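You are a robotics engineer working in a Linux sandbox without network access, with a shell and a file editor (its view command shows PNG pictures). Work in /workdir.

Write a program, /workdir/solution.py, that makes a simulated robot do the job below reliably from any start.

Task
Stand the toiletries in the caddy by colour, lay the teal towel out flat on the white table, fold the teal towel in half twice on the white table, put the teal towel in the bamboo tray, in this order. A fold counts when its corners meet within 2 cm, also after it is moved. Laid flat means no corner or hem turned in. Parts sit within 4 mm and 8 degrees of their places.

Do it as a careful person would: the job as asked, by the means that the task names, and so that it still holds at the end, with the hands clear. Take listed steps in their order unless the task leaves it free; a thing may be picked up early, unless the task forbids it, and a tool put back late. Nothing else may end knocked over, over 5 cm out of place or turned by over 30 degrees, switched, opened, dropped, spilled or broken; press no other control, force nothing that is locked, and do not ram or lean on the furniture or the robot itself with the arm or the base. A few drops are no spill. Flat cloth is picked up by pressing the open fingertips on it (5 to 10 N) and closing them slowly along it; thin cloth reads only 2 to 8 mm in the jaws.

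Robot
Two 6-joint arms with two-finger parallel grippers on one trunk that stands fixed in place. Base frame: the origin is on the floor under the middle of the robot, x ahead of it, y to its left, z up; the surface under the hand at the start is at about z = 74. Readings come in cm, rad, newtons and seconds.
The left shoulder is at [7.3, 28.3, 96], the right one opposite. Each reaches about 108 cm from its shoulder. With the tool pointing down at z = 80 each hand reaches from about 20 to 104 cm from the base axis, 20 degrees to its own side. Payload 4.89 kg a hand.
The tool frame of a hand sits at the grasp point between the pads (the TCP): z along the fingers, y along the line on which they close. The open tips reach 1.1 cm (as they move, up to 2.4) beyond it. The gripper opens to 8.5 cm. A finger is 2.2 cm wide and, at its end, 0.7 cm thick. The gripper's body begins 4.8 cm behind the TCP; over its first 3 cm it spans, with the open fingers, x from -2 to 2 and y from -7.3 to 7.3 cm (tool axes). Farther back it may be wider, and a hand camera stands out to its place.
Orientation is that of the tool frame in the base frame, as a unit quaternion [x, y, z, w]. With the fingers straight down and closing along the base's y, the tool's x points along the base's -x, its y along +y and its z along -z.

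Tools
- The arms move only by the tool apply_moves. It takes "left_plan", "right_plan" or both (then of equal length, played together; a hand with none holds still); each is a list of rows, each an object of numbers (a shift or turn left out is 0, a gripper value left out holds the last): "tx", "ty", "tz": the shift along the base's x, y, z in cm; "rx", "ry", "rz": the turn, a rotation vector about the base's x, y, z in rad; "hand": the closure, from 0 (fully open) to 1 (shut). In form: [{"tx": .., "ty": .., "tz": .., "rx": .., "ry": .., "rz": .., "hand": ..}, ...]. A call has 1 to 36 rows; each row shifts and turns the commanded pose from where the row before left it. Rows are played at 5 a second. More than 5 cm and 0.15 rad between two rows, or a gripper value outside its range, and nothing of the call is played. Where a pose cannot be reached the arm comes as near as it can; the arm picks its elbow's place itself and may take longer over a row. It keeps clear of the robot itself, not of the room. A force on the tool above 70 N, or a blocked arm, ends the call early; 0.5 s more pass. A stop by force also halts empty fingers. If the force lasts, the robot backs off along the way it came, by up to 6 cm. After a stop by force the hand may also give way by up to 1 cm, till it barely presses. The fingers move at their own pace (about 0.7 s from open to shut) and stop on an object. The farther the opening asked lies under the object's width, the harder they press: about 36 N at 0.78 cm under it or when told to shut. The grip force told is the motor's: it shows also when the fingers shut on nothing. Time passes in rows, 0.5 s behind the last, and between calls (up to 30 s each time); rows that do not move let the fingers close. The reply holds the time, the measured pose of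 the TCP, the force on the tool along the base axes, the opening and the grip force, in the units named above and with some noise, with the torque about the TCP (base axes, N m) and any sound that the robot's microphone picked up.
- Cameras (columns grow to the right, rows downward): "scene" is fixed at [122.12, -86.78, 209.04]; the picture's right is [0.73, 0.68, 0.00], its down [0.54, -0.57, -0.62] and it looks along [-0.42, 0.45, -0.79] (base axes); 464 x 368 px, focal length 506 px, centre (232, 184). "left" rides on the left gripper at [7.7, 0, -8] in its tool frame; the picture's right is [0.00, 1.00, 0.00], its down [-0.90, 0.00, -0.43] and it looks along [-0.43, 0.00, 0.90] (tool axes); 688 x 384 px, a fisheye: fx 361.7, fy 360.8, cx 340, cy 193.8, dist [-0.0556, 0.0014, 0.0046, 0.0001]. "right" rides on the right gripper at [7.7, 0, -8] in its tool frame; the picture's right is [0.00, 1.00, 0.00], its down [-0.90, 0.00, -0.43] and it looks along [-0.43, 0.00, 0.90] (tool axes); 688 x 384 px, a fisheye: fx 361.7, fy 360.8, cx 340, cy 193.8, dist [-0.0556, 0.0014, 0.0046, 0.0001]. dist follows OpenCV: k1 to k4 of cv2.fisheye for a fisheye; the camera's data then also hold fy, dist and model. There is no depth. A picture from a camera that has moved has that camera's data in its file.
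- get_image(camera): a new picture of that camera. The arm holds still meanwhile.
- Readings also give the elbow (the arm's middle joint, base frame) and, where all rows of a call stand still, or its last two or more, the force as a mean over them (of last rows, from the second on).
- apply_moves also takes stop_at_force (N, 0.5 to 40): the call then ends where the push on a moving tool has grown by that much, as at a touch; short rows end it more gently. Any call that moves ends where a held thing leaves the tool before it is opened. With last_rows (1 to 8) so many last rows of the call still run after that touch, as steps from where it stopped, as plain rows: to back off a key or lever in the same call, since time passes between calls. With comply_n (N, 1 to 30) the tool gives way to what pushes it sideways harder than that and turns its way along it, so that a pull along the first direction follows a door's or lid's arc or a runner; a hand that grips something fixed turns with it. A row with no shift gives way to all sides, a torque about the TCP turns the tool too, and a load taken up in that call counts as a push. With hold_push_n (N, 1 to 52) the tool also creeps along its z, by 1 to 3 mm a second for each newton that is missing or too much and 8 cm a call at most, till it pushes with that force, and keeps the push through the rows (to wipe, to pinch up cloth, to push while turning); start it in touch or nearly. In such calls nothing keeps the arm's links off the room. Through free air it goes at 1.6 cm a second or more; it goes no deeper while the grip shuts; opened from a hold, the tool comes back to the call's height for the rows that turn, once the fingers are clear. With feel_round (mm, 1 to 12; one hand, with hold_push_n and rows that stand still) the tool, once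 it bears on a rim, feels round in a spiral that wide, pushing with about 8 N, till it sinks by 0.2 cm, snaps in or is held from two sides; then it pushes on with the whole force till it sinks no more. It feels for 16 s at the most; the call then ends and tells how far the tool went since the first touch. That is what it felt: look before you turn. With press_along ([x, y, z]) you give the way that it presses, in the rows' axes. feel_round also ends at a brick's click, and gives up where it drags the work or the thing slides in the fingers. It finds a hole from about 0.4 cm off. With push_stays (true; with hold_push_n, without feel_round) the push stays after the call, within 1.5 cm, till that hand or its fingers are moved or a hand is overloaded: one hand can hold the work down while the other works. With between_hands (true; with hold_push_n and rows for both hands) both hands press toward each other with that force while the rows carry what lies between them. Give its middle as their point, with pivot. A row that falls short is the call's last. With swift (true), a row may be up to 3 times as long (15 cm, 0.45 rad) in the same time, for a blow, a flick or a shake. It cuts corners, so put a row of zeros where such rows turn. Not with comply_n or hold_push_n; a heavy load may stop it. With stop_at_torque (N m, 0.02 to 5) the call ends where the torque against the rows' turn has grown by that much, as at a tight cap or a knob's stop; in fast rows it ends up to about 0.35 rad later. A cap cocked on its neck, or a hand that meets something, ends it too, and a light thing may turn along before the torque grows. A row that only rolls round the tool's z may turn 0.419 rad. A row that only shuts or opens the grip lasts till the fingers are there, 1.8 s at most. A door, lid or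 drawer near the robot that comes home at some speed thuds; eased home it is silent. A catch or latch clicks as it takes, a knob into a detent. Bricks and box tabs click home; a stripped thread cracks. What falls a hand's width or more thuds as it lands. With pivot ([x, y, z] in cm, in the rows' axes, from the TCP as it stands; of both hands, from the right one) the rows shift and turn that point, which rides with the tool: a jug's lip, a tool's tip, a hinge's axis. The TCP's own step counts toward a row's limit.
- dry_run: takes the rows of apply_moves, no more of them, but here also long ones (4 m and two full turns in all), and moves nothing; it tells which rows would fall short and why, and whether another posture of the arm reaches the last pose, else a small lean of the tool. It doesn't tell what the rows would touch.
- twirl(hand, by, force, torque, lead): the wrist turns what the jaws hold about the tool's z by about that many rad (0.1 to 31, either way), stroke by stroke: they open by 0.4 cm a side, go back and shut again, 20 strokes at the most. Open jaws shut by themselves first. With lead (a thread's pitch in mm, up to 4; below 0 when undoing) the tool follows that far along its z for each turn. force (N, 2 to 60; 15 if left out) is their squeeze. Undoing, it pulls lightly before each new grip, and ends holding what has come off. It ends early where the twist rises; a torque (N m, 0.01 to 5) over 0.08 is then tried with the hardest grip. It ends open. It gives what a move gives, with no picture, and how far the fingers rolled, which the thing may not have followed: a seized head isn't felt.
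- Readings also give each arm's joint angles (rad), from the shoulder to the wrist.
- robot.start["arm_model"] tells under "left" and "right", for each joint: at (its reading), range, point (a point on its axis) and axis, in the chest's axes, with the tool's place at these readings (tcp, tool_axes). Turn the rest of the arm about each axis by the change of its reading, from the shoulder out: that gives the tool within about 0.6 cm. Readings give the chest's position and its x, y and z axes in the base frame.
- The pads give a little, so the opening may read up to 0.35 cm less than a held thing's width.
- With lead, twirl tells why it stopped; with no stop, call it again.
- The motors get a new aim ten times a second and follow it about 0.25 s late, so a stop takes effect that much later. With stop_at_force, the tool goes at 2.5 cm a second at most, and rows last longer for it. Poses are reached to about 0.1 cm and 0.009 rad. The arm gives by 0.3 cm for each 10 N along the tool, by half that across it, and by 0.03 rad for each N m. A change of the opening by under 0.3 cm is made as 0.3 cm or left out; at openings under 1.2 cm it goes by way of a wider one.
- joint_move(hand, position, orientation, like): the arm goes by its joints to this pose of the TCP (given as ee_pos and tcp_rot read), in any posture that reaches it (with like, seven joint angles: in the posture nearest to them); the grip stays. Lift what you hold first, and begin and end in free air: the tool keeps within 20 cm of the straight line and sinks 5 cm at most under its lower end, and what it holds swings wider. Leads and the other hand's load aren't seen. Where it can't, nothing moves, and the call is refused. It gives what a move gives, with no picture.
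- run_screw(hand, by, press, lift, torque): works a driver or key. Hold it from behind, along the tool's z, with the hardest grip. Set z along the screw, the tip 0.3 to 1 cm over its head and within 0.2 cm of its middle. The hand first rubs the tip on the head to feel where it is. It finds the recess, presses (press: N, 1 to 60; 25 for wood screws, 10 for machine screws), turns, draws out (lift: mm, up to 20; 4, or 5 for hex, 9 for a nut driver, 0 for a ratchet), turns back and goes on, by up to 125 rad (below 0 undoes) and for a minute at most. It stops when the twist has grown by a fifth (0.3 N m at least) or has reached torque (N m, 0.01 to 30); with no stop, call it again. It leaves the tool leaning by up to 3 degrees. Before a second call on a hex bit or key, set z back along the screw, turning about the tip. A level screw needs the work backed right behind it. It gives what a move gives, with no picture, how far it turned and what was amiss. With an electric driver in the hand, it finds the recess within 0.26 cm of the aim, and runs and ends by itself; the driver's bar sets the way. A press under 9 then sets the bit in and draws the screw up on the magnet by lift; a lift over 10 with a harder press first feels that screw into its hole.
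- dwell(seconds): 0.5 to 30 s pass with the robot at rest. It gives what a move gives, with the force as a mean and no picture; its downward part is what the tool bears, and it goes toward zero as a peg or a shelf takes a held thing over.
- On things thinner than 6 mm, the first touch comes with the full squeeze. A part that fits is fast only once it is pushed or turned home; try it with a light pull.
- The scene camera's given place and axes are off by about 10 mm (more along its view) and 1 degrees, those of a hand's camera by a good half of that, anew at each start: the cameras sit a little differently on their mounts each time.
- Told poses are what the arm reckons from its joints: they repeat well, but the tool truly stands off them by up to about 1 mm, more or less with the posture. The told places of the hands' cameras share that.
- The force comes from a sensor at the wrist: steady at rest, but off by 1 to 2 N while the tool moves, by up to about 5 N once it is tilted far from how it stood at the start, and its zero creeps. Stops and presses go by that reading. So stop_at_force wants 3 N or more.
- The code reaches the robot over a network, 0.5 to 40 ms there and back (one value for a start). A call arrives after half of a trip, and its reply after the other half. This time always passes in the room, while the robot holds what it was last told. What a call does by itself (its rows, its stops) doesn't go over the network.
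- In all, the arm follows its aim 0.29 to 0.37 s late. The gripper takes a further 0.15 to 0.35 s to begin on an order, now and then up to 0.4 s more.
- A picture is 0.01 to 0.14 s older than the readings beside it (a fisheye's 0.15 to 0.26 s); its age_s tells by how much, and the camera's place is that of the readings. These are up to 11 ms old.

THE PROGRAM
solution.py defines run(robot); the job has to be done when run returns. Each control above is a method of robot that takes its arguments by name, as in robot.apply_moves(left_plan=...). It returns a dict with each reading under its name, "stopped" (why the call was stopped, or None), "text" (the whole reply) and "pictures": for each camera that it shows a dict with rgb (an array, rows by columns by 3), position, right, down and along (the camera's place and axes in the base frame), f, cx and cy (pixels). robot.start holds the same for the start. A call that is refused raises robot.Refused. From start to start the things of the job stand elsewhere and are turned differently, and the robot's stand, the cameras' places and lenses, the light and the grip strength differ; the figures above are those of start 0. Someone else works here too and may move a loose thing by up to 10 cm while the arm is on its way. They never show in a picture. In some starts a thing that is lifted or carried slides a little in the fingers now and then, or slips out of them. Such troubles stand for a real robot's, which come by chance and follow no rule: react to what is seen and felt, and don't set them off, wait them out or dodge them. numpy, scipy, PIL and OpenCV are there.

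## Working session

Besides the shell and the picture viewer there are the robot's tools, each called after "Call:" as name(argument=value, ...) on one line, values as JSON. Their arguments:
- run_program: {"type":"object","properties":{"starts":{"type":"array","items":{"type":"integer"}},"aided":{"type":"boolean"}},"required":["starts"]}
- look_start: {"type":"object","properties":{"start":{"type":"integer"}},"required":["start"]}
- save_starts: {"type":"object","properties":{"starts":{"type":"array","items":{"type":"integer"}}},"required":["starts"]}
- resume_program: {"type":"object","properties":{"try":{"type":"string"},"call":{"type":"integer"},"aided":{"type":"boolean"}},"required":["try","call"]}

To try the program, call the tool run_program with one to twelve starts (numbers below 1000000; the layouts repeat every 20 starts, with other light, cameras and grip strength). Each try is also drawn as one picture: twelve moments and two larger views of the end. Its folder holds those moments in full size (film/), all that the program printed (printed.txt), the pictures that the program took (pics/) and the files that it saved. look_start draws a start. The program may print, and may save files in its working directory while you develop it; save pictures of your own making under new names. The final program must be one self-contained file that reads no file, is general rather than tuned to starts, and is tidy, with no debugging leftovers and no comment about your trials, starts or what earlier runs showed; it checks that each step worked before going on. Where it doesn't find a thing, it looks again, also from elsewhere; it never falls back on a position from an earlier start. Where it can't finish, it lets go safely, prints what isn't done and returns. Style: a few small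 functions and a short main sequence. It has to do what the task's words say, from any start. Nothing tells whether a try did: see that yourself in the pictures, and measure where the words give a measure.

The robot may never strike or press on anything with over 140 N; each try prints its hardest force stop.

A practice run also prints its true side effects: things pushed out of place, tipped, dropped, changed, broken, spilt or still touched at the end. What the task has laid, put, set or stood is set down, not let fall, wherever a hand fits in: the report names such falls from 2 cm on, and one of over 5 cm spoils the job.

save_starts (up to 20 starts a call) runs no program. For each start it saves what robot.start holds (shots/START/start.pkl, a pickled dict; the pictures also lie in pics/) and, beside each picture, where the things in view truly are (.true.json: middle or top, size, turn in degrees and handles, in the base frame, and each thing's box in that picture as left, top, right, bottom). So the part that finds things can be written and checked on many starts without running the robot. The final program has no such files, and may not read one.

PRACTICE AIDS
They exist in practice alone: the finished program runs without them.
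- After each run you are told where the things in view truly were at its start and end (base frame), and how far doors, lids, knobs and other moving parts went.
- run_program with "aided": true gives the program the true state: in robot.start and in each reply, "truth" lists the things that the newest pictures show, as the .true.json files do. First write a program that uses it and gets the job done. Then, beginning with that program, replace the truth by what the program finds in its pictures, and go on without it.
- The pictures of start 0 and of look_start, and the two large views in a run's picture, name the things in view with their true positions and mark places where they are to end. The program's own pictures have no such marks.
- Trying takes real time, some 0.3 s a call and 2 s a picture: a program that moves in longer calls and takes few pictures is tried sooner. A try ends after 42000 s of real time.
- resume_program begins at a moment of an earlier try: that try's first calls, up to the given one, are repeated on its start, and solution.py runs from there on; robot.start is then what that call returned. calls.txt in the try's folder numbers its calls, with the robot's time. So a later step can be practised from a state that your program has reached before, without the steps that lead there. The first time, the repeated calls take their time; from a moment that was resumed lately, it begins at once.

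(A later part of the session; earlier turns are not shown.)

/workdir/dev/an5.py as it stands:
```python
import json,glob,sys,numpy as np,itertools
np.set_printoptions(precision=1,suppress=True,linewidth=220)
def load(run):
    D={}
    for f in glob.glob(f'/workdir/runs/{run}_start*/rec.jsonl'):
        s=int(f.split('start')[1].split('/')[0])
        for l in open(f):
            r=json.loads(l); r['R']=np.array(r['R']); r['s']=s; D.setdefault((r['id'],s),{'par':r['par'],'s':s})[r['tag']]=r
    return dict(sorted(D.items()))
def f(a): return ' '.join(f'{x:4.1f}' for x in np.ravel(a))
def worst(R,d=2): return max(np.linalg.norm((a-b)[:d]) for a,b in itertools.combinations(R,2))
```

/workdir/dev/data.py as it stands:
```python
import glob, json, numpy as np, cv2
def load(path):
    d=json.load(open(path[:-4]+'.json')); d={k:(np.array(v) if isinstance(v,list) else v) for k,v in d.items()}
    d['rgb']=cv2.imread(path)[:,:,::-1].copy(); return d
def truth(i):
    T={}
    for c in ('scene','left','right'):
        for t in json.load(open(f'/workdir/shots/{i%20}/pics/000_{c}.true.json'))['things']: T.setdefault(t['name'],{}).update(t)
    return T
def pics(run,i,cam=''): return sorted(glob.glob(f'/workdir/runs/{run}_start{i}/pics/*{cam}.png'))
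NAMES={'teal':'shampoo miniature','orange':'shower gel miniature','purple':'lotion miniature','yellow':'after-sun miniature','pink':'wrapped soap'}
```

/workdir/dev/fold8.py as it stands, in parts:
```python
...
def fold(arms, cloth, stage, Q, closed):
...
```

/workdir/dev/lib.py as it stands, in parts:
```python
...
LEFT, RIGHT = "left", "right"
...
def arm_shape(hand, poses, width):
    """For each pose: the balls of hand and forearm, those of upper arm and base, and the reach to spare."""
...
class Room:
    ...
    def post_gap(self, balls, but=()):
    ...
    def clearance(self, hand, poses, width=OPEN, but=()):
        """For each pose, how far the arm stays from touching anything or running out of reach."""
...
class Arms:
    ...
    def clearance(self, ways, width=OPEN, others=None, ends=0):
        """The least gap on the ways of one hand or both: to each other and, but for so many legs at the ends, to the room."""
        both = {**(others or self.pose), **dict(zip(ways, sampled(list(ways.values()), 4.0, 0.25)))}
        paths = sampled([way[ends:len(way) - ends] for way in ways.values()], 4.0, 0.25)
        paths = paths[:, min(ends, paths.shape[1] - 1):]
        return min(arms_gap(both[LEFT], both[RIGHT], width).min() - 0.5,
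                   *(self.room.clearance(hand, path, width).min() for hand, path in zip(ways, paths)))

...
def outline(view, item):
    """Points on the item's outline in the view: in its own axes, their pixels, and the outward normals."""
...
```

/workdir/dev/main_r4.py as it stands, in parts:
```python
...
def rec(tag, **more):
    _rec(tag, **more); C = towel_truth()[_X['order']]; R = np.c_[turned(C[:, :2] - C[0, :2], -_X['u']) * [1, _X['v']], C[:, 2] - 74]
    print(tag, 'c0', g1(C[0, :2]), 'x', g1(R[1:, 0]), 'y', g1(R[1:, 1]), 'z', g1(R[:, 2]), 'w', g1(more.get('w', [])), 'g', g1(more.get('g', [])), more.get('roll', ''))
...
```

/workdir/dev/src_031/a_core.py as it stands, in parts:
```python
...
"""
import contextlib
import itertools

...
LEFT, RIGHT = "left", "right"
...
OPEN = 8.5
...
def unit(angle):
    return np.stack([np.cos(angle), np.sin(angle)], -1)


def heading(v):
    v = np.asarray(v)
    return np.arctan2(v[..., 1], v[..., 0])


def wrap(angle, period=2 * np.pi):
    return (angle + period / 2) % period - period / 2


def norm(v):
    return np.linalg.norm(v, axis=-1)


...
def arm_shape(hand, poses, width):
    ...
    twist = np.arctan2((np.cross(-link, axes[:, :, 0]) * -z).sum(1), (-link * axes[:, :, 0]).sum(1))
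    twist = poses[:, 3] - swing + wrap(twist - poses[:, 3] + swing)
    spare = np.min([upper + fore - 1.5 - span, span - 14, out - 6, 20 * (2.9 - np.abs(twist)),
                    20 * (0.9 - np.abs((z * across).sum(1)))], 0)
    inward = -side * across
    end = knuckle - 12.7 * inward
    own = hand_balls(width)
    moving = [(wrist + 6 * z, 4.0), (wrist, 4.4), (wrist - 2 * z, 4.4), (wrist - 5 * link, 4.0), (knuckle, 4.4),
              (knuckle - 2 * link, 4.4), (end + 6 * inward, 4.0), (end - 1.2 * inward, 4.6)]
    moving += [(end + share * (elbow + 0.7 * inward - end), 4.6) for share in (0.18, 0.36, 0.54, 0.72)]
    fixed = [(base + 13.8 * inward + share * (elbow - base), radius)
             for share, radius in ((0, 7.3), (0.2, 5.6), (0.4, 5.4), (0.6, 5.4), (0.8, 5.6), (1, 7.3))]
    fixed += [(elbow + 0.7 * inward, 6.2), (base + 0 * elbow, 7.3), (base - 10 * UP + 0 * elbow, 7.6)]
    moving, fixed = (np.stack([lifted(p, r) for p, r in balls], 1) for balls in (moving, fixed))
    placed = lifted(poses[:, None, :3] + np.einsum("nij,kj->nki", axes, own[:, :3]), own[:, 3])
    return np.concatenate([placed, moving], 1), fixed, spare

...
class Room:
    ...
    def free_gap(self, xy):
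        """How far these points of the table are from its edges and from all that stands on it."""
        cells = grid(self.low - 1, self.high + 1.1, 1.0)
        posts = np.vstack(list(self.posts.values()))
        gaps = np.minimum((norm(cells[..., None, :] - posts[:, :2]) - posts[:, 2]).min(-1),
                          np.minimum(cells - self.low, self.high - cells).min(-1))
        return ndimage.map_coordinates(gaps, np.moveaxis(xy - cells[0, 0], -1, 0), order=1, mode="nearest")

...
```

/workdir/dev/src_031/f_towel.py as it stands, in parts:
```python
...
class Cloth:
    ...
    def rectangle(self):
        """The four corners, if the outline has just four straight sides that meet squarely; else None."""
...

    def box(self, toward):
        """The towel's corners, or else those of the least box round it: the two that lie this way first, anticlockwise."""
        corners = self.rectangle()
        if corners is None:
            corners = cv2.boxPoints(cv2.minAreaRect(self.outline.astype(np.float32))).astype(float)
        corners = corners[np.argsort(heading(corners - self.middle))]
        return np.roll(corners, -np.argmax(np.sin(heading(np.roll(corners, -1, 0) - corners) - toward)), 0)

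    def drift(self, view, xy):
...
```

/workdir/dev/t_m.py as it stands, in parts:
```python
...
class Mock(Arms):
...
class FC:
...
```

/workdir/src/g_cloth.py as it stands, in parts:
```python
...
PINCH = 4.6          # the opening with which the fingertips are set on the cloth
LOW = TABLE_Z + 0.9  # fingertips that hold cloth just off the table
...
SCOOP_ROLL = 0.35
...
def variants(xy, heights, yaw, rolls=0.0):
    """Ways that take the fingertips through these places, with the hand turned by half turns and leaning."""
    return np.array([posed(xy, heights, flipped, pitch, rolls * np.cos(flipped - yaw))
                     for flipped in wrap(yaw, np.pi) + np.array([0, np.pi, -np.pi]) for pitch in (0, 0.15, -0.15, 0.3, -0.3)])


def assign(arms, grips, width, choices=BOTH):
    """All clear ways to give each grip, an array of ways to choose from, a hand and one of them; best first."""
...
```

```bash
cd /workdir; cat dev/t_10.py; echo ----; cat dev/t_9.py; echo; python dev/an8.py 031 1 | tail -1; grep -h "!!\|TROUBLE\|Trouble" runs/031_start*/log.txt | cut -c1-200 | sort | awk '{$1=""; print}' | sed 's/[0-9.]\+/N/g' | sort | uniq -c | sort -rn | head -20
```

```text
import sys; sys.path.insert(0,'/workdir/dev')
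from t_m import *
G['DEBUG']=lambda *a,**k: None
FC.box=Cloth.box; FC.middle=property(lambda s:s.r.mean(0)); FC.area=600
R=[]
class Stop(Exception): pass
def TR(s,m,a,b): R.append(b); raise Stop
G['TRACK']=TR
for k in map(int,sys.argv[1:]):
    a=Mock(k); print(k,a.tb,a.room.caddy.round(1))
    for y in (12,2,-8):
        out=''
        for cr in (1.57,-1.57):
            for x in (44,50,56,62,68,74):
                try: fold_twice(a,FC([x,y],np.array([20.3,27.5]),cr),cr)
                except Stop: out+=f'{R[-1]:5.2f}'
                except Trouble: out+='    x'
            out+='  |'
        print('   ',y,out)
----
import sys; sys.path.insert(0,'/workdir/dev')
from t_m import *
G['DEBUG']=lambda *a,**k: None
FC.box=Cloth.box; FC.middle=property(lambda s:s.r.mean(0)); FC.area=600
R=[]; G['TRACK']=lambda s,m,a,b,**k: R.append(b) if s==2 else None
for k in map(int,sys.argv[1:]):
    a=Mock(k); out=''; t0=time.time(); R.clear(); info=[]
    for j,ang in enumerate((0,.5,1.0,1.57,2.1,2.6)):
        try:
            c=np.array([[58,-3],[68,3],[52,-6]][j%3]); cr=fold_once(a.home(),FC(c,np.array([41,27.5]),ang)); out+='.'
            c=np.mean([a.pose[h][:2] for h in BOTH],0)-unit(cr)*11; info.append((*c.round().astype(int).tolist(),round(float(cr),1)))
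            fold_twice(a.home(),FC(c,np.array([20.3,27.5]),cr),cr); out+='.'
            put_in_tray(a.home(),FC(c+7*unit(toward_robot(cr)),np.array([20.3,14.3]),cr),cr,toward_robot(cr)); out+='. '
        except Trouble as e: out+='x '; info.append(str(e)[-12:])
    print(k,a.tb,out,round(time.time()-t0,1),[r for r in R if r<.8],info if 'x' in out or 1 else '')

[4, 6, 6, 5, 3, 3, 3, 3, 4, 4, 3, 9, 4, 8, 4, 4, 14, 4, 6, 4, 7, 8, 5, 5, 6, 5, 8, 4, 6, 4, 4, 8, 3, 7, 11, 3, 4, 4, 3, 4, 5, 14, 5, 4, 6, 5, 7]
      7  !! stopped stopped in row N (right hand): the held thing left the tool; the commanded pose is now the measured one
      7  !! stopped stopped in row N (left hand): the held thing left the tool; the commanded pose is now the measured one
      4  !! stopped stopped in row N (left hand): the arm was blocked (forearm on something outside); the commanded pose is now the measured one
      1  there is no clear way for the hands
      1  Trouble(stopped)
      1  TROUBLE Traceback (most recent call last):
      1  !! stopped stopped in row N (right hand): the force on the tool passed its limit at N N (the readings are from after the stop); the commanded pose is now the measured one
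      1  !! stopped stopped in row N (left hand): the arm was blocked (hand on the other arm); the commanded pose is now the measured one
```

```bash
cd /workdir; cat dev/t_m.py; for f in runs/031_start*/log.txt; do grep -B4 -A2 "blocked\|passed its limit" $f | cut -c1-420 | sed "s|^|$(basename $(dirname $f)) |"; done; grep -B3 -A14 TROUBLE runs/031_start*/log.txt | cut -c1-260
```

```text
import sys, time; sys.path.insert(0,'/workdir/dev')
from data import truth
src=open('/workdir/solution.py').read(); G={}; exec(src,G); globals().update({k:v for k,v in G.items() if not k.startswith('__')})
G['log']=lambda *a: V and print(*a); G['DEBUG']=lambda *a: None; V=0
class Rob:
    Refused=KeyError
    def __init__(s,a): s.a=a
    def dwell(s,**k): return s.a.reply
    def apply_moves(s,**k): assert all(len(v)<=36 for v in k.values()); return s.a.reply
    def dry_run(s,**k): return {'text':''}
class Mock(Arms):
    def __init__(s,i):
        T=truth(i); room=s.room=Room(); tb=s.tb=np.array(T['white table']['top'][:2]); room.low,room.high=tb-[34,59],tb+[34,59]
        set_caddy(room,np.r_[T['caddy']['centre'][:2],np.radians(T['caddy']['yaw'])]); room.posts['vase']=np.array([[*(tb+[25,45]),7,89.5]])
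        room.tray=np.r_[tb+[-15,-37.5],0]; room.posts['tray']=tray_posts(room.tray)
        for k in SIZES: remember(room,k,seat(room,k))
        s.pose={h:np.array(ASIDE[h],float) for h in BOTH}; s.robot=Rob(s); s.aim={h:(np.zeros(3),np.eye(3)) for h in BOTH}
        s.reply={'stopped':None,**{h+k:v for h in BOTH for k,v in (('_gripper_width',.6),('_force',[0,0,0]))}}
    def move(s,ways,*a,**k):
        for h in ways: s.pose[h]=np.array(ways[h][-1],float)
    def grip(s,*a,**k): pass
    def note(s,*a): [s.pose[h].__setitem__(2,85) for h in a[1]]
    def look(s,*a): pass
    def home(s): s.travel(WATCHING,width=OPEN); return s
class FC:
    def __init__(s,c,size,ang): s.r=np.array(c)+turned(np.array([[1,1],[-1,1],[-1,-1],[1,-1]])*size/2,ang)
    def rectangle(s): return s.r
    corners=range(4); inward=np.zeros((4,2))
    outline=property(lambda s: s.r)
    def drift(s,*a): return np.zeros(2),0
G['table_view']=lambda *a: None
G['find_tray']=lambda *a: None
031_start52 244/374    plan [[73.5, -18.5], [43.3, 16.5]] {'right': [[73.5, -18.5, 86.9, -0.9, 0.0, 0.0], [83.6, 16.5, 100.4, 0.0, -0.6, 0.0], [83.6, -17.5, 74.9, 0.0, 0.0, 0.0]], 'left': [[43.3, 16.5, 86.9, -0.9, 0.0, 0.0], [37.4, 16.5, 100.4, 0.0, 0.0, 0.0], [37.4, -17.5, 74.9, 0.0, 0.0, 0.0]]} 1.3
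031_start52 250/380    drift [([0.2, -0.2], 5), ([-0.0, -0.0], 2)]
031_start52 255/401    pinch [('right', np.float64(74.3), 0.65), ('left', np.float64(74.2), 0.65)]
031_start52 258/413    stretch 46.1 51.12 2.8
031_start52 263/424 !! stopped stopped in row 4 (left hand): the arm was blocked (hand on the other arm); the commanded pose is now the measured one
031_start52 264/424    dry left hand would fall short: row 1 (row 1: the arm would meet the other arm; short by 6.4 cm and 0.017 rad; another posture of the arm reaches the last pose)
031_start52 265/424    dry left hand would fall short: row 1 (row 1: the arm would meet the other arm; short by 6.4 cm and 0.017 rad; another posture of the arm reaches the last pose)
031_start53 238/364 SEEN 0.27 None
031_start53 238/364    holds [(-0.6, [[32.0, -26.0]]), (-0.7, [[52.0, -10.0]]), (-0.8, [[37.0, -2.0]]), (-0.9, [[32.0, -12.0]])]
031_start53 238/364    plan [[32.6, -24.2]] {'right': [[32.6, -24.2, 86.9, 1.3, 0.0, 0.0], [56.0, 28.5, 122.8, 1.6, -0.6, 0.0], [56.0, -27.9, 74.9, 1.6, 0.0, 0.0]]} 1.8
031_start53 242/369    drift [([-0.0, -0.0], 8)]
031_start53 245/379 !! stopped stopped in row 12 (right hand): the force on the tool passed its limit at 77 N (the readings are from after the stop); the commanded pose is now the measured one
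031_start53 245/379    pinch [('right', np.float64(74.0), 0.51)]
031_start53 255/394    cloth 2 309 0.73
031_start53 --
031_start53 901/1601    drift [([-0.0, 0.4], 5), ([-0.2, -0.0], 4)]
031_start53 905/1614    stack 0.45 [-0.8 -0.5  2.7]
031_start53 905/1614    stack 0.35 [-0.3  0.6  3.4]
031_start53 909/1620 2pinched [[0.0, -0.0, 0.3], [-0.4, 1.1, 0.7], [-24.8, 0.3, 0.6], [-25.0, -0.5, 0.2]] 0.48 76.9 {'w': [1.36, 0.85], 'g': [15.7, 5.1], 'pose': [array([71.32, -4.39, 74.45, -1.8 ,  0.01, -0.2 ]), array([ 67.36, -20.36,  74.57,   1.34,  -0.  ,   0.26])]}
031_start53 910/1626 !! stopped stopped in row 22 (left hand): the arm was blocked (forearm on something outside); the commanded pose is now the measured one
031_start53 912/1627 2down [[0.0, -0.0, 0.3], [-0.4, 1.1, 0.7], [-2.7, 0.4, 4.9], [-18.2, -12.4, 0.3]] 0.3 79.6 {'w': [1.39, 0.71], 'g': [17.4, 1.2], 'pose': [array([50.02,  1.26, 78.4 , -1.8 , -0.01,  0.77]), array([ 46.07, -16.14,  77.05,   1.33,  -0.01,  -0.75])]}
031_start53 921/1640    cloth 2 338 0.81
031_start54 797/1445    drift [([-0.0, 0.4], 8), ([-0.0, -0.2], 2)]
031_start54 801/1458    stack 0.45 [-0.2 -0.5  4. ]
031_start54 801/1458    stack 0.48 [-0.5  0.5  5.4]
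031_start54 805/1465 2pinched [[0.0, -0.0, 0.3], [0.1, 0.8, 0.7], [-23.5, 0.0, 1.7], [-23.4, -0.8, 0.5]] 0.46 77.2 {'w': [1.32, 1.4], 'g': [5.6, 8.1], 'pose': [array([69.67, -1.04, 74.59, -1.81, -0.  , -0.25]), array([ 65.56, -17.76,  74.56,   1.33,   0.  ,   0.23])]}
031_start54 806/1469 !! stopped stopped in row 19 (left hand): the arm was blocked (forearm on something outside); the commanded pose is now the measured one
031_start54 808/1470 2down [[0.0, -0.0, 0.3], [0.1, 0.8, 0.7], [-3.0, -0.5, 3.4], [-4.3, -1.3, 3.0]] 0.27 78.4 {'w': [1.19, 1.27], 'g': [0.7, 4.6], 'pose': [array([50.81,  3.75, 76.79, -1.81, -0.01,  0.79]), array([ 46.45, -13.51,  76.3 ,   1.33,   0.01,  -0.8 ])]}
031_start54 817/1483    cloth 2 300 0.83
031_start55 655/1155    drift [([-0.0, -0.0], 5), ([-0.0, -0.4], 5)]
031_start55 659/1168    stack 0.45 [ 1.1 -1.6  4.3]
031_start55 659/1168    stack 0.43 [0.7 0.2 5.3]
031_start55 663/1174 2pinched [[0.0, 0.0, 0.3], [0.6, 0.2, 0.8], [-24.1, -0.3, 3.7], [-23.5, -1.3, 0.3]] 0.48 77.7 {'w': [1.2, 1.4], 'g': [3.1, 8.5], 'pose': [array([70.49, -8.81, 74.48,  1.55, -0.01,  0.24]), array([70.97,  6.61, 74.45, -1.6 ,  0.01, -0.22])]}
031_start55 664/1180 !! stopped stopped in row 21 (left hand): the arm was blocked (forearm on something outside); the commanded pose is now the measured one
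031_start55 666/1181 2down [[0.0, 0.0, 0.3], [0.6, 0.2, 0.8], [-0.2, -0.7, 5.2], [-3.0, -1.6, 2.9]] 0.26 80.3 {'w': [1.12, 1.44], 'g': [0.4, 8.4], 'pose': [array([49.8 , -8.89, 76.86,  1.55, -0.02, -0.77]), array([49.6 ,  7.54, 78.45, -1.6 ,  0.  ,  0.79])]}
031_start55 675/1194    cloth 2 297 0.87
031_start59 682/1208    drift [([-0.0, 0.6], 2), ([-0.0, 0.2], 2)]
031_start59 686/1221    stack 0.28 [-0.2 -0.3  1.9]
031_start59 686/1221    stack 0.4 [-1.2  0.5  2.1]
031_start59 690/1226 2pinched [[0.0, -0.0, 0.8], [-0.1, -1.4, 0.9], [-24.8, -2.8, 0.9], [-25.1, -0.0, 0.5]] 0.49 76.4 {'w': [1.12, 1.08], 'g': [2.0, 0.7], 'pose': [array([71.17, -4.9 , 74.58,  1.35, -0.14,  0.21]), array([ 67.23, -22.06,  74.71,   1.36,  -0.3 ,   0.15])]}
031_start59 691/1232 !! stopped stopped in row 22 (left hand): the arm was blocked (forearm on something outside); the commanded pose is now the measured one
031_start59 693/1233 2down [[0.0, -0.0, 0.7], [-0.2, -1.3, 0.9], [-2.5, -3.3, 4.7], [-1.6, -0.5, 4.5]] 0.28 79.7 {'w': [1.08, 1.04], 'g': [1.4, 0.0], 'pose': [array([48.65, -0.7 , 78.18,  1.35, -0.14, -0.77]), array([ 45.13, -17.48,  76.73,   1.37,  -0.29,  -0.76])]}
031_start59 702/1246    cloth 2 315 0.81
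runs/031_start52/log.txt-right hand would fall short: row 5 (row 5: th
runs/031_start52/log.txt-536/432    dry left hand would fall short: row 4 (row 4: the arm would meet the other arm; short by 0.4 cm and 0.0 rad; another posture of the arm reaches the last pose)
runs/031_start52/log.txt-right hand would fall short: row 5 (row 5: th
runs/031_start52/log.txt:536/432 TROUBLE Traceback (most recent call last):
runs/031_start52/log.txt-  File "solution.py", line 1650, in run
runs/031_start52/log.txt-    try: cycle(arms, (n + 8) % 20 % 12 + 12 * k)
runs/031_start52/log.txt-         ~~~~~^^^^^^^^^^^^^^^^^^^^^^^^^^^^^^^^^^
runs/031_start52/log.txt-  File "solution.py", line 1627, in cycle
runs/031_start52/log.txt-    let_go_at = spread(arms, cloth, let_go_at, tries)
runs/031_start52/log.txt-  File "solution.py", line 1466, in spread
runs/031_start52/log.txt-    if pinch(arms, cloth, {hand: way[0] for hand, way in ways.items()}):
runs/031_start52/log.txt-       ~~~~~^^^^^^^^^^^^^^^^^^^^^^^^^^^^^^^^^^^^^^^^^^^^^^^^^^^^^^^^^^^
runs/031_start52/log.txt-  File "solution.py", line 1275, in pinch
runs/031_start52/log.txt-    if not touch(arms, cloth, poses, PINCH):
runs/031_start52/log.txt-           ~~~~~^^^^^^^^^^^^^^^^^^^^^^^^^^^
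runs/031_start52/log.txt-  File "solution.py", line 1260, in touch
runs/031_start52/log.txt-    arms.travel({hand: at_height(poses[hand], HOVER) if hand in poses else ASIDE[hand] for hand in BOTH},
runs/031_start52/log.txt-    ~~~~~~~~~~~^^^^^^^^^^^^^^^^^^^^^^^^^^^^^^^^^^^^^^^^^^^^^^^^^^^^^^^^^^^^^^^^^^^^^^^^^^^^^^^^^^^^^^^^^^
```

```bash
cd /workdir; grep -n "^ *910\b\|^910" runs/031_start53/calls.txt | cut -c1-600; cat > dev/t_13.py <<'E'
import sys; sys.path.insert(0,'/workdir/dev')
from t_m import *
import json,glob
for s,p in ((53,[50.02,1.26,78.4,-1.8,-0.01,0.77]),(54,[50.81,3.75,76.79,-1.81,-0.01,0.79]),(55,[49.6,7.54,78.45,-1.6,0,0.79]),(59,[48.65,-0.7,78.18,1.35,-0.14,-0.77])):
    a=Mock(s%20); m,f,sp=arm_shape(LEFT,p,1.2)
    print(s,a.room.caddy,a.room.clearance(LEFT,p,1.2),[round(float(a.room.post_gap(m[:,[k]])[0]),1) for k in range(-12,0)]); print(m[0,-12:].round(0).tolist()); print(f[0].round(0).tolist())
for s in range(52,64):
    a=Mock(s%20); out=[]
    for l in open(f'runs/031_start{s}/rec.jsonl'):
        r=json.loads(l)
        if r['tag']=='2down':
            p=max(r['pose'],key=lambda p:p[1]); m,f,sp=arm_shape(LEFT,p,1.2); out.append((r['call'],round(float(a.room.post_gap(m)[0]),1),round(float(a.room.clearance(LEFT,p,1.2)[0]),1),p[5]))
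    print(s,out)
E
python dev/t_13.py
```

```text
910:910 1625.7 s apply_moves
53 [37.6  19.9   1.57] [2.49] [5.1, 10.0, 10.0, 10.0, 7.0, 10.0, 5.0, 2.9, 10.0, 10.0, 10.0, 10.0]
[[36.0, 5.0, 93.0, 4.0], [32.0, 6.0, 97.0, 4.0], [31.0, 6.0, 99.0, 4.0], [29.0, 8.0, 94.0, 4.0], [26.0, 10.0, 91.0, 4.0], [25.0, 11.0, 90.0, 4.0], [30.0, 16.0, 91.0, 4.0], [34.0, 21.0, 91.0, 5.0], [32.0, 21.0, 98.0, 5.0], [31.0, 22.0, 105.0, 5.0], [30.0, 23.0, 111.0, 5.0], [29.0, 24.0, 118.0, 5.0]]
[[-2.0, 31.0, 96.0, 7.0], [2.0, 28.0, 103.0, 6.0], [6.0, 25.0, 109.0, 5.0], [11.0, 21.0, 116.0, 5.0], [15.0, 18.0, 122.0, 6.0], [19.0, 15.0, 129.0, 7.0], [27.0, 25.0, 129.0, 6.0], [6.0, 42.0, 96.0, 7.0], [6.0, 42.0, 86.0, 8.0]]
54 [38.6  25.8  -1.71] [1.39] [10.0, 10.0, 10.0, 10.0, 6.9, 6.8, 4.6, 1.4, 10.0, 10.0, 10.0, 10.0]
[[37.0, 7.0, 91.0, 4.0], [33.0, 8.0, 96.0, 4.0], [31.0, 9.0, 97.0, 4.0], [29.0, 10.0, 92.0, 4.0], [26.0, 12.0, 89.0, 4.0], [25.0, 13.0, 87.0, 4.0], [30.0, 18.0, 89.0, 4.0], [34.0, 24.0, 89.0, 5.0], [33.0, 24.0, 96.0, 5.0], [32.0, 24.0, 103.0, 5.0], [31.0, 25.0, 110.0, 5.0], [31.0, 25.0, 117.0, 5.0]]
[[-2.0, 30.0, 96.0, 7.0], [3.0, 27.0, 102.0, 6.0], [8.0, 24.0, 109.0, 5.0], [13.0, 21.0, 115.0, 5.0], [17.0, 18.0, 121.0, 6.0], [22.0, 15.0, 128.0, 7.0], [29.0, 26.0, 128.0, 6.0], [6.0, 42.0, 96.0, 7.0], [6.0, 42.0, 86.0, 8.0]]
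55 [35.9  23.6   1.27] [2.79] [5.4, 10.0, 10.0, 10.0, 4.7, 4.8, 3.3, 2.8, 10.0, 10.0, 10.0, 10.0]
[[35.0, 8.0, 93.0, 4.0], [31.0, 8.0, 97.0, 4.0], [29.0, 8.0, 99.0, 4.0], [28.0, 10.0, 94.0, 4.0], [24.0, 13.0, 91.0, 4.0], [23.0, 13.0, 89.0, 4.0], [28.0, 18.0, 91.0, 4.0], [32.0, 24.0, 91.0, 5.0], [31.0, 23.0, 98.0, 5.0], [30.0, 24.0, 105.0, 5.0], [29.0, 25.0, 112.0, 5.0], [28.0, 25.0, 119.0, 5.0]]
[[-2.0, 31.0, 96.0, 7.0], [2.0, 28.0, 103.0, 6.0], [7.0, 25.0, 109.0, 5.0], [11.0, 22.0, 116.0, 5.0], [15.0, 19.0, 123.0, 6.0], [19.0, 16.0, 129.0, 7.0], [27.0, 26.0, 129.0, 6.0], [6.0, 42.0, 96.0, 7.0], [6.0, 42.0, 86.0, 8.0]]
59 [36.2  18.3   1.76] [1.74] [7.3, 10.0, 10.0, 10.0, 10.0, 10.0, 6.0, 3.0, 10.0, 10.0, 10.0, 10.0]
[[34.0, -0.0, 93.0, 4.0], [30.0, -0.0, 97.0, 4.0], [29.0, -0.0, 99.0, 4.0], [27.0, 3.0, 94.0, 4.0], [24.0, 5.0, 91.0, 4.0], [23.0, 7.0, 90.0, 4.0], [29.0, 10.0, 91.0, 4.0], [34.0, 15.0, 91.0, 5.0], [32.0, 16.0, 98.0, 5.0], [30.0, 17.0, 105.0, 5.0], [29.0, 19.0, 111.0, 5.0], [27.0, 20.0, 118.0, 5.0]]
[[-4.0, 32.0, 96.0, 7.0], [0.0, 28.0, 103.0, 6.0], [4.0, 25.0, 109.0, 5.0], [8.0, 21.0, 116.0, 5.0], [12.0, 17.0, 122.0, 6.0], [16.0, 13.0, 129.0, 7.0], [25.0, 22.0, 129.0, 6.0], [6.0, 42.0, 96.0, 7.0], [6.0, 42.0, 86.0, 8.0]]
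52 [(823, 10.0, 2.8, 0.79), (1076, 9.7, 2.9, 0.79), (1447, 10.0, 2.8, 0.8)]
53 [(385, 1.0, 1.0, 0.81), (626, 2.9, 2.9, 0.65), (912, 2.5, 2.5, 0.77), (1069, 3.0, 3.0, 0.65), (1256, 3.1, 3.1, 0.65)]
54 [(441, 1.9, 1.9, 0.79), (808, 1.4, 1.4, 0.79), (1070, 2.8, 2.8, 0.79)]
55 [(426, 1.0, 1.0, 0.5), (666, 2.8, 2.8, 0.79), (1007, 1.6, 1.6, 0.79)]
56 [(404, 10.0, 2.8, 0.81), (644, 8.9, 2.7, 0.81), (808, 10.0, 2.8, 0.8), (1043, 10.0, 2.6, 0.8), (1320, 9.9, 3.0, 0.79)]
57 [(368, 1.3, 1.3, 0.66), (865, 1.4, 1.4, 0.8), (1155, 1.2, 1.2, 0.8)]
58 [(385, 9.0, 2.7, 0.81), (621, 6.0, 2.7, 0.81), (853, 10.0, 2.8, 0.8), (1067, 5.6, 2.8, 0.79), (1325, 9.8, 3.0, 0.8)]
59 [(410, 1.5, 1.5, 0.65), (693, 1.7, 1.7, -0.77), (936, 3.1, 3.1, 0.65), (1418, 10.0, 0.3, 0.82)]
60 [(448, 10.0, 2.6, 0.8), (694, 10.0, 2.7, 0.8), (1058, 10.0, 2.7, 0.81), (1328, 10.0, 2.9, 0.8)]
61 [(390, 2.9, 2.6, 0.8), (725, 2.4, 2.4, 0.8)]
62 [(695, 10.0, 1.6, 0.8)]
63 [(482, 3.0, 2.9, 0.79), (980, 1.8, 1.8, 0.81), (1229, 3.7, 2.9, 0.79)]
```

```bash
cd /workdir; cp -r src dev/src_033; python - <<'E'
import re
def sub(f,a,b):
    s=open(f).read(); assert s.count(a)==1,(f,a,s.count(a)); open(f,'w').write(s.replace(a,b))
sub('src/a_core.py','(end - 1.2 * inward, 4.6)]','(end - 1.2 * inward, 5.9)]')
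sub('src/a_core.py','import contextlib\n','import collections\nimport contextlib\n')
sub('src/f_towel.py','''    def box(self, toward):
        """The towel's corners, or else those of the least box round it: the two that lie this way first, anticlockwise."""
        corners = self.rectangle()
        if corners is None:
            corners = cv2.boxPoints(cv2.minAreaRect(self.outline.astype(np.float32))).astype(float)
        corners = corners[np.argsort(heading(corners - self.middle))]
        return np.roll(corners, -np.argmax(np.sin(heading(np.roll(corners, -1, 0) - corners) - toward)), 0)
''','''    def box(self):
        """The towel's corners, or else those of the least box round it."""
        corners = self.rectangle()
        return cv2.boxPoints(cv2.minAreaRect(np.float32(self.outline))).astype(float) if corners is None else corners
''')
s=open('src/f_towel.py').read()
s+='''

def facing(corners, toward):
    """A box's corners, anticlockwise, beginning with the two that lie this way."""
    corners = corners[np.argsort(heading(corners - corners.mean(0)))]
    return np.roll(corners, -np.argmax(np.sin(heading(np.roll(corners, -1, 0) - corners) - toward)), 0)
'''
open('src/f_towel.py','w').write(s)
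s=open('src/g_cloth.py').read().replace('facing','ahead'); open('src/g_cloth.py','w').write(s)
E
cat > src/h_fold.py <<'E'


# ---------------------------------------------------------------- folding the towel

# How deep and how far from its ends an edge is held, and with what gap; how far beyond the other edge it is aimed
# and how far aside, for it draws back as it settles; how high it is let go, and with what opening.
Fold = collections.namedtuple("Fold", "depth inset gap beyond aside height opening")
FIRST_FOLD = Fold(3.8, 2.0, 0.8, 0.7, 0.6, 1.1, 3.0)
SECOND_FOLD = Fold(4.6, 2.0, 1.1, 0.9, -0.5, 1.5, 3.6)
CARRY_DEPTH, CARRY_ASIDE = 7.0, 2.0


def halved(corners, toward):
    """The corners of a box once it is folded in half this way."""
    a, b, c, d = facing(corners, toward)
    return np.array([a, b, (b + c) / 2, (a + d) / 2])


def plan_fold(arms, corners, fold, toward, other):
    """Ways for the hands that lay an edge over on the opposite one, which lies toward, or None; and their last roll.

    Each begins where the open hand is set down and goes on where it has shut. The other fold is made toward other.
    """
    a, b, c, d = facing(corners, toward + np.pi)
    along, over = unit(heading(b - a)), unit(heading(c + d - a - b))
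    shares = np.array([0, 0, 0.03, 0.25, 0.45, 0.55, 0.75, 0.9, 1])
    lines = [(first + inset + fold.depth * over, last + inset + fold.aside * unit(other) - (fold.depth - fold.beyond) * over)
             for first, last, inset in ((a, d, fold.inset * along), (b, c, -fold.inset * along))]
    arch = 0.85 * np.minimum(shares, 1 - shares) * norm(lines[0][0] - lines[0][1]) + 1.5 * (shares > 0) * (shares < 0.4)
    landing = np.outer(np.arange(len(shares)) == 0, -(fold.depth + 1) / 2 * over)
    for roll in (0.8, 0.65, 0.5):
        rolls = np.r_[0, np.interp(shares[1:], [0, 0.5, 1], [-SCOOP_ROLL, 0.1, roll])]
        grips = [variants(p + np.outer(shares, q - p) + landing, LOW + fold.height * shares + arch,
                          heading(over) + np.pi / 2, rolls) for p, q in lines]
        for ways in assign(arms, grips, PINCH)[:1]:
            return ways, roll
    return None, 0


def plan_lifts(arms, corners, first, second):
    """Ways for the right hand to take the twice folded towel by its hems and lift it till it hangs, best first."""
    a, b, c, d = facing(corners, first)
    ahead, hang = heading(a + b - c - d), norm(a + b - c - d) / 2 - CARRY_DEPTH
    pin = (a + b) / 2 - CARRY_DEPTH * unit(ahead) + CARRY_ASIDE * unit(second)
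    ways = variants(pin + np.outer([4, 0, 0, -4, 3 - hang], unit(ahead)), LOW + np.array([-2, 0, 1.2, 7, hang + 5]),
                    ahead + np.pi / 2, SCOOP_ROLL * np.array([0, 0.2, 1, 1, 0.6]))
    return [lift[RIGHT] for lift in assign(arms, [ways], OPEN, [RIGHT])]
E
sh dev/build.sh dev/caddies.py dev/head.py; cat > dev/t_14.py <<'E'
import sys; sys.path.insert(0,'/workdir/dev')
from t_m import *
def toward_robot(crease): return wrap(crease + np.pi / 2, np.pi) + np.pi
ang=float(sys.argv[1])
for k in map(int,sys.argv[2:]):
    a=Mock(k); print(k,a.tb,a.room.caddy.round(1)); t0=time.time()
    for dy in (10,6,2,-2):
        out=''
        for cr in (ang,ang-np.pi):
            for x in range(44,76,4):
                C=FC([x,a.tb[1]+dy],np.array([41.3,27.5]),cr).r
                if a.room.free_gap(np.linspace(C,np.roll(C,1,0),12)).min()<1: out+='  . '; continue
                s=toward_robot(cr); H=halved(C,cr)
                r=[plan_fold(a,C,FIRST_FOLD,cr,s)[1],plan_fold(a,H,SECOND_FOLD,s,cr)[1],0.8*bool(plan_lifts(a,halved(H,s),cr,s))]
                out+=''.join({0:'x',.5:'5',.65:'6',.8:'O'}[v] for v in r)+' '
            out+=' | '
        print(f'  {dy:3d}',out)
    print(round(time.time()-t0))
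E
(python dev/t_14.py 1.57 0 1 2 3 4 5 6 7 8 9 > dev/o1.txt &  python dev/t_14.py 1.57 10 11 12 13 14 15 16 17 18 19 > dev/o2.txt; wait); cat dev/o1.txt dev/o2.txt
```

```text
0 [ 70. -10.] [53.5 26.5 -1.5]
   10   .   .   .   .   .   .   .   .  |   .   .   .   .   .   .   .   .  | 
    6   .   .   .   .   .   .   .   .  |   .   .   .   .   .   .   .   .  | 
    2   .   .   .   .   .   .   . xOO  |   .   .   .   .   .   .   . xxO  | 
   -2   .   . OOO OOO OOO 5OO xOO xOO  |   .   . xOO xOO 5OO xOO xxO xxO  | 
6
1 [ 55. -10.] [34.2 19.7 -1.6]
   10   .   .   . x5O xOO x6O xxO xxO  |   .   .   . xOO xOO xOO xxO xxO  | 
    6   .   .   . x5O xOO x6O xxO xxO  |   .   .   . 6OO OOO 66O xxO xxO  | 
    2   .   .   . 55O 66O 56O xxO xxO  |   .   .   . 5OO 6OO 5OO 5xO xxO  | 
   -2   .   .   . 6OO 6OO 6OO 6xO xxO  |   .   .   . xOO 5OO xOO xxO xxO  | 
9
2 [65. -5.] [44.2 20.3  1.7]
   10   .   .   .   .   .   . x6O xxO  |   .   .   .   .   .   . x6O x6O  | 
    6   .   .   .   .   .   . x6O xxO  |   .   .   .   .   .   . x6O xxO  | 
    2   .   .   .   .   .   . x6O xOO  |   .   .   .   .   .   . x6O xxO  | 
   -2   .   .   .   .   .   . x5O x6O  |   .   .   .   .   .   . xxO xxO  | 
6
3 [55. -5.] [31.3 33.1 -1.6]
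   10   .   . 5xO 6OO 6OO 66O xxO xxO  |   .   . 5OO 5OO 6OO 5OO xxO xxO  | 
    6   .   . 5OO 6OO O6O x6O xxO xxO  |   .   . OOO OOO OOO xOO xxO xxO  | 
    2 xOO 5OO 6OO 5OO 5OO xOO xxO xxO  | xOO 6OO 6OO OOO OOO OOO xxO xxO  | 
   -2 5OO 5OO 6OO 6OO 6OO 5OO xxO xxO  | 56O 5OO 5OO 5OO 5OO 5OO 5xO xxO  | 
13
4 [ 65. -10.] [41.  23.  -1.5]
   10   .   .   .   .   . x5O xOO xxO  |   .   .   .   .   . xOO x6O xxO  | 
    6   .   .   .   .   . x5O x6O x6O  |   .   .   .   .   . x6O x6O xxO  | 
    2   .   .   .   .   . 5OO x6O x6O  |   .   .   .   .   . 5OO 5xO xxO  | 
   -2   . 5Ox xOx xOO xOO 6OO 66O x6O  |   . x5O xOO xOO xOO x6O xxO xxO  | 
8
5 [60.  0.] [35.  43.9  1.6]
   10   .   .   . xOO xOO 5OO xxO xxO  |   .   .   . xOO OOO 6OO 5OO xxO  | 
    6 x6O xOO 5OO 6OO 6OO 6OO 56O xxO  | 5OO 5OO 5OO 6OO 6OO 5OO xOO xxO  | 
    2 6OO 6OO 6OO OOO OOO O6O x6O xxO  | 5OO 5OO 5OO OOO OOO xOO xOO xxO  | 
   -2 5OO 5OO 5OO OOO OOO xOO xOO xxO  | 5OO 5OO 5OO 5OO 5OO 5OO xOO xxO  | 
13
6 [60.  0.] [43.4 41.5 -0.1]
   10 5xO 5OO 5OO 5OO 5OO 5OO xxO xxO  | 6OO 6OO 6OO OOO OOO 6OO 5OO xxO  | 
    6 66O 6OO 6OO 6OO 6OO 6OO 5OO xxO  | 5OO 5OO 5OO 6OO 6OO 5OO xOO xxO  | 
    2 OOO OOO OOO OOO OOO OOO xOO xxO  | 5OO 5OO 5OO OOO OOO xOO xOO xxO  | 
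   -2 5OO 5OO 5OO OOO OOO xOO xOO xxO  | 5OO 5OO 5OO 5OO 5OO 5OO xOO xxO  | 
14
7 [55. -5.] [29.  18.  -1.4]
   10   .   . 65O 6OO 66O 66O xxO xxO  |   .   . 5OO 6OO 6OO 5OO xxO xxO  | 
    6   .   . O6O OOO O6O x6O xxO xxO  |   .   . OOO OOO OOO xOO xxO xxO  | 
    2   .   . 55O 56O 56O xOO xxO xxO  |   .   . 6OO OOO OOO OOO xxO xxO  | 
   -2   .   . 55O 6OO 6OO 5OO xxO xxO  |   .   . 5OO 5OO 5OO 5OO 5xO xxO  | 
11
8 [60.  0.] [35.8 46.2  1.6]
   10 xxx xOO xOO xOO 5OO 5OO xxO xxO  | xOO xOO 6OO OOO OOO 6OO 5OO xxO  | 
    6 56O 5OO 6OO 6OO 6OO 6OO 56O xxO  | 5OO 5OO 5OO 6OO 6OO 5OO xOO xxO  | 
    2 6OO OOO OOO OOO OOO OOO xOO xxO  | 5OO 5OO 5OO OOO OOO xOO xOO xxO  | 
   -2 5OO 5OO 5OO OOO OOO xOO xOO xxO  | 5OO 5OO 5OO 5OO 5OO 5OO xOO xxO  | 
14
9 [ 60. -10.] [35.2 35.1  1.9]
   10 xOx xOx xOO xOO xOO x6O x6O xxO  | xOO xOO xOO OOO OOO xOO xOO xxO  | 
    6 5OO xOO xOO 5OO 56O x6O x6O xxO  | 6OO 6OO 6OO 6OO OOO 6OO xOO xxO  | 
    2 6OO 6OO 6OO 6OO 6OO 5OO xOO xxO  | 56O 5OO 5OO 5OO 6OO 5OO 5xO xxO  | 
   -2 OOO OOO OOO OOO 6OO 6OO 6OO xxO  | xxO x5O xOO xOO 5OO xOO xxO xxO  | 
14
10 [55.  0.] [32.8 34.5 -1. ]
   10   .   .   .   . 56O 56O xxO xxO  |   .   .   .   . OOO 6OO 5xO xxO  | 
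    6   .   .   .   . 66O 66O 5xO xxO  |   .   .   .   . 6OO 5OO xxO xxO  | 
    2   .   .   . 5OO 66O 56O xxO xxO  |   .   .   . OOO OOO xOO xxO xxO  | 
   -2 5OO xOO xOO 5OO 6OO xOO xxO xxO  | 5OO xOO 5OO 5OO 5OO 5OO xxO xxO  | 
10
11 [65. -5.] [51.3 38.1 -0. ]
   10   . 6OO 6OO 6OO 6OO 6OO xOO xxO  |   . 5OO 5OO 6OO 6OO 5OO xOO xOO  | 
    6   . OOO OOO OOO OOO xOO xOO xxO  |   . OOO OOO OOO OOO xOO xOO xxO  | 
    2   . 5OO 6OO 6OO 5OO xOO xOO xOO  |   . 6OO 6OO OOO OOO OOO xOO xxO  | 
   -2   . 5OO 6OO 6OO 6OO 5OO xOO xOO  |   . 5OO 5OO 5OO 5OO 5OO 5xO xxO  | 
13
12 [65.  0.] [41.6 44.9 -1.6]
   10   . xOx xOx xOO xOO 5OO xxO xxO  |   . xOO xOO xOO 6OO 6OO 5OO xOO  | 
    6   . 5OO xOO xOO 5OO 6OO 5OO xxO  |   . 5OO 5OO 6OO 6OO 5OO xOO xOO  | 
    2   . OOO OOO OOO OOO OOO xOO xxO  |   . 5OO 5OO OOO OOO xOO xOO xxO  | 
   -2   . 5OO 5OO OOO OOO xOO xOO xxO  |   . 5OO 5OO 5OO 5OO 5OO xOO xxO  | 
13
13 [ 60. -10.] [37.6 19.9  1.6]
   10   .   .   .   . x5O xOO xOO xxO  |   .   .   .   . xOO x6O x6O xxO  | 
    6   .   .   .   . x5O xOO xOO xxO  |   .   .   .   . x6O 66O x5O xxO  | 
    2   .   .   .   . 55O 56O x6O xxO  |   .   .   .   . 56O 56O 5xO xxO  | 
   -2   .   .   .   . 66O O6O 66O xxO  |   .   .   .   . x6O x5O xxO xxO  | 
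8
14 [65. -5.] [38.6 25.8 -1.7]
   10   .   .   .   . x5O 6OO xOO xxO  |   .   .   .   . xOO 5OO x6O x6O  | 
    6   .   .   .   . x5O xOO xOO xxO  |   .   .   .   . xOO xOO x6O xxO  | 
    2   .   .   .   . x6O xOO x6O x6O  |   .   .   .   . OOO xOO x6O xxO  | 
   -2   .   .   . 5OO 6OO 56O x6O x6O  |   .   .   . 5OO 5OO 5OO 5xO xxO  | 
9
15 [60.  0.] [35.9 23.6  1.3]
   10   .   .   .   . 56O 5OO xxO xxO  |   .   .   .   . 6OO 66O 56O xxO  | 
    6   .   .   . 5xO 56O 6OO 5OO xxO  |   .   .   . x6O x6O 5OO x6O xxO  | 
    2   .   .   . 5xO xOO OOO xOO xxO  |   .   .   . xOO xOO x6O x6O xxO  | 
   -2   .   .   . x5O xOO xOO x6O xxO  |   .   .   . xOO xOO 56O x6O xxO  | 
9
16 [65.  5.] [41.8 47.5 -1.6]
   10   .   .   .   .   . xxx xxx xxx  |   .   .   .   .   . xOO xOO xOO  | 
    6   . xOx xOx xOO xOO xOO xxO xxO  |   . OOO xOO xOO 6OO 6OO 5OO xOO  | 
    2   . 5OO 5OO 5OO 6OO 5OO 5xO xxO  |   . 5OO 6OO 6OO 6OO 5OO xOO xOO  | 
   -2   . 6OO 6OO OOO OOO OOO xOO xxO  |   . 5OO 5OO 5OO 5OO xOO xOO xOO  | 
11
17 [60.  0.] [39.9 25.9  1.3]
   10   .   .   .   . xxO x6O xxO xxO  |   .   .   .   . 5OO 5OO 56O xxO  | 
    6   .   .   .   . 5xO 5OO 5OO xxO  |   .   .   .   . xOO 56O x6O xxO  | 
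    2   .   .   .   . x5O xOO xOO xxO  |   .   .   .   . xOO x6O x6O xxO  | 
   -2   .   .   .   . x5O xOO xOO xxO  |   .   .   .   . xOO x6O x6O xxO  | 
8
18 [65. -5.] [45.3 37.3  1.6]
   10   .   .   .   .   . x5O xOO xxO  |   .   .   .   .   . xOO xOO x5O  | 
    6   . 5OO 5Ox xOx xOO xOO xOO xxO  |   . OOO OOO xOO xOO xOO xOO xxO  | 
    2   . 5OO 6OO 6OO 5OO xOO xOO x6O  |   . 6OO 6OO OOO OOO OOO xOO xxO  | 
   -2   . 5OO 6OO 6OO 6OO 5OO xOO x6O  |   . 5OO 5OO 5OO 5OO 5OO 5xO xxO  | 
12
19 [ 60. -10.] [36.2 18.3  1.8]
   10   .   .   .   . x6O xOO xOO xxO  |   .   .   .   . xOO x6O x6O xxO  | 
    6   .   .   .   . x6O xOO xOO xxO  |   .   .   .   . x6O 66O x5O xxO  | 
    2   .   .   .   . 55O 5OO xOO xxO  |   .   .   .   . 56O 56O 5xO xxO  | 
   -2   .   .   .   . 66O O6O 66O xxO  |   .   .   .   . x6O x5O xxO xxO  | 
8
```

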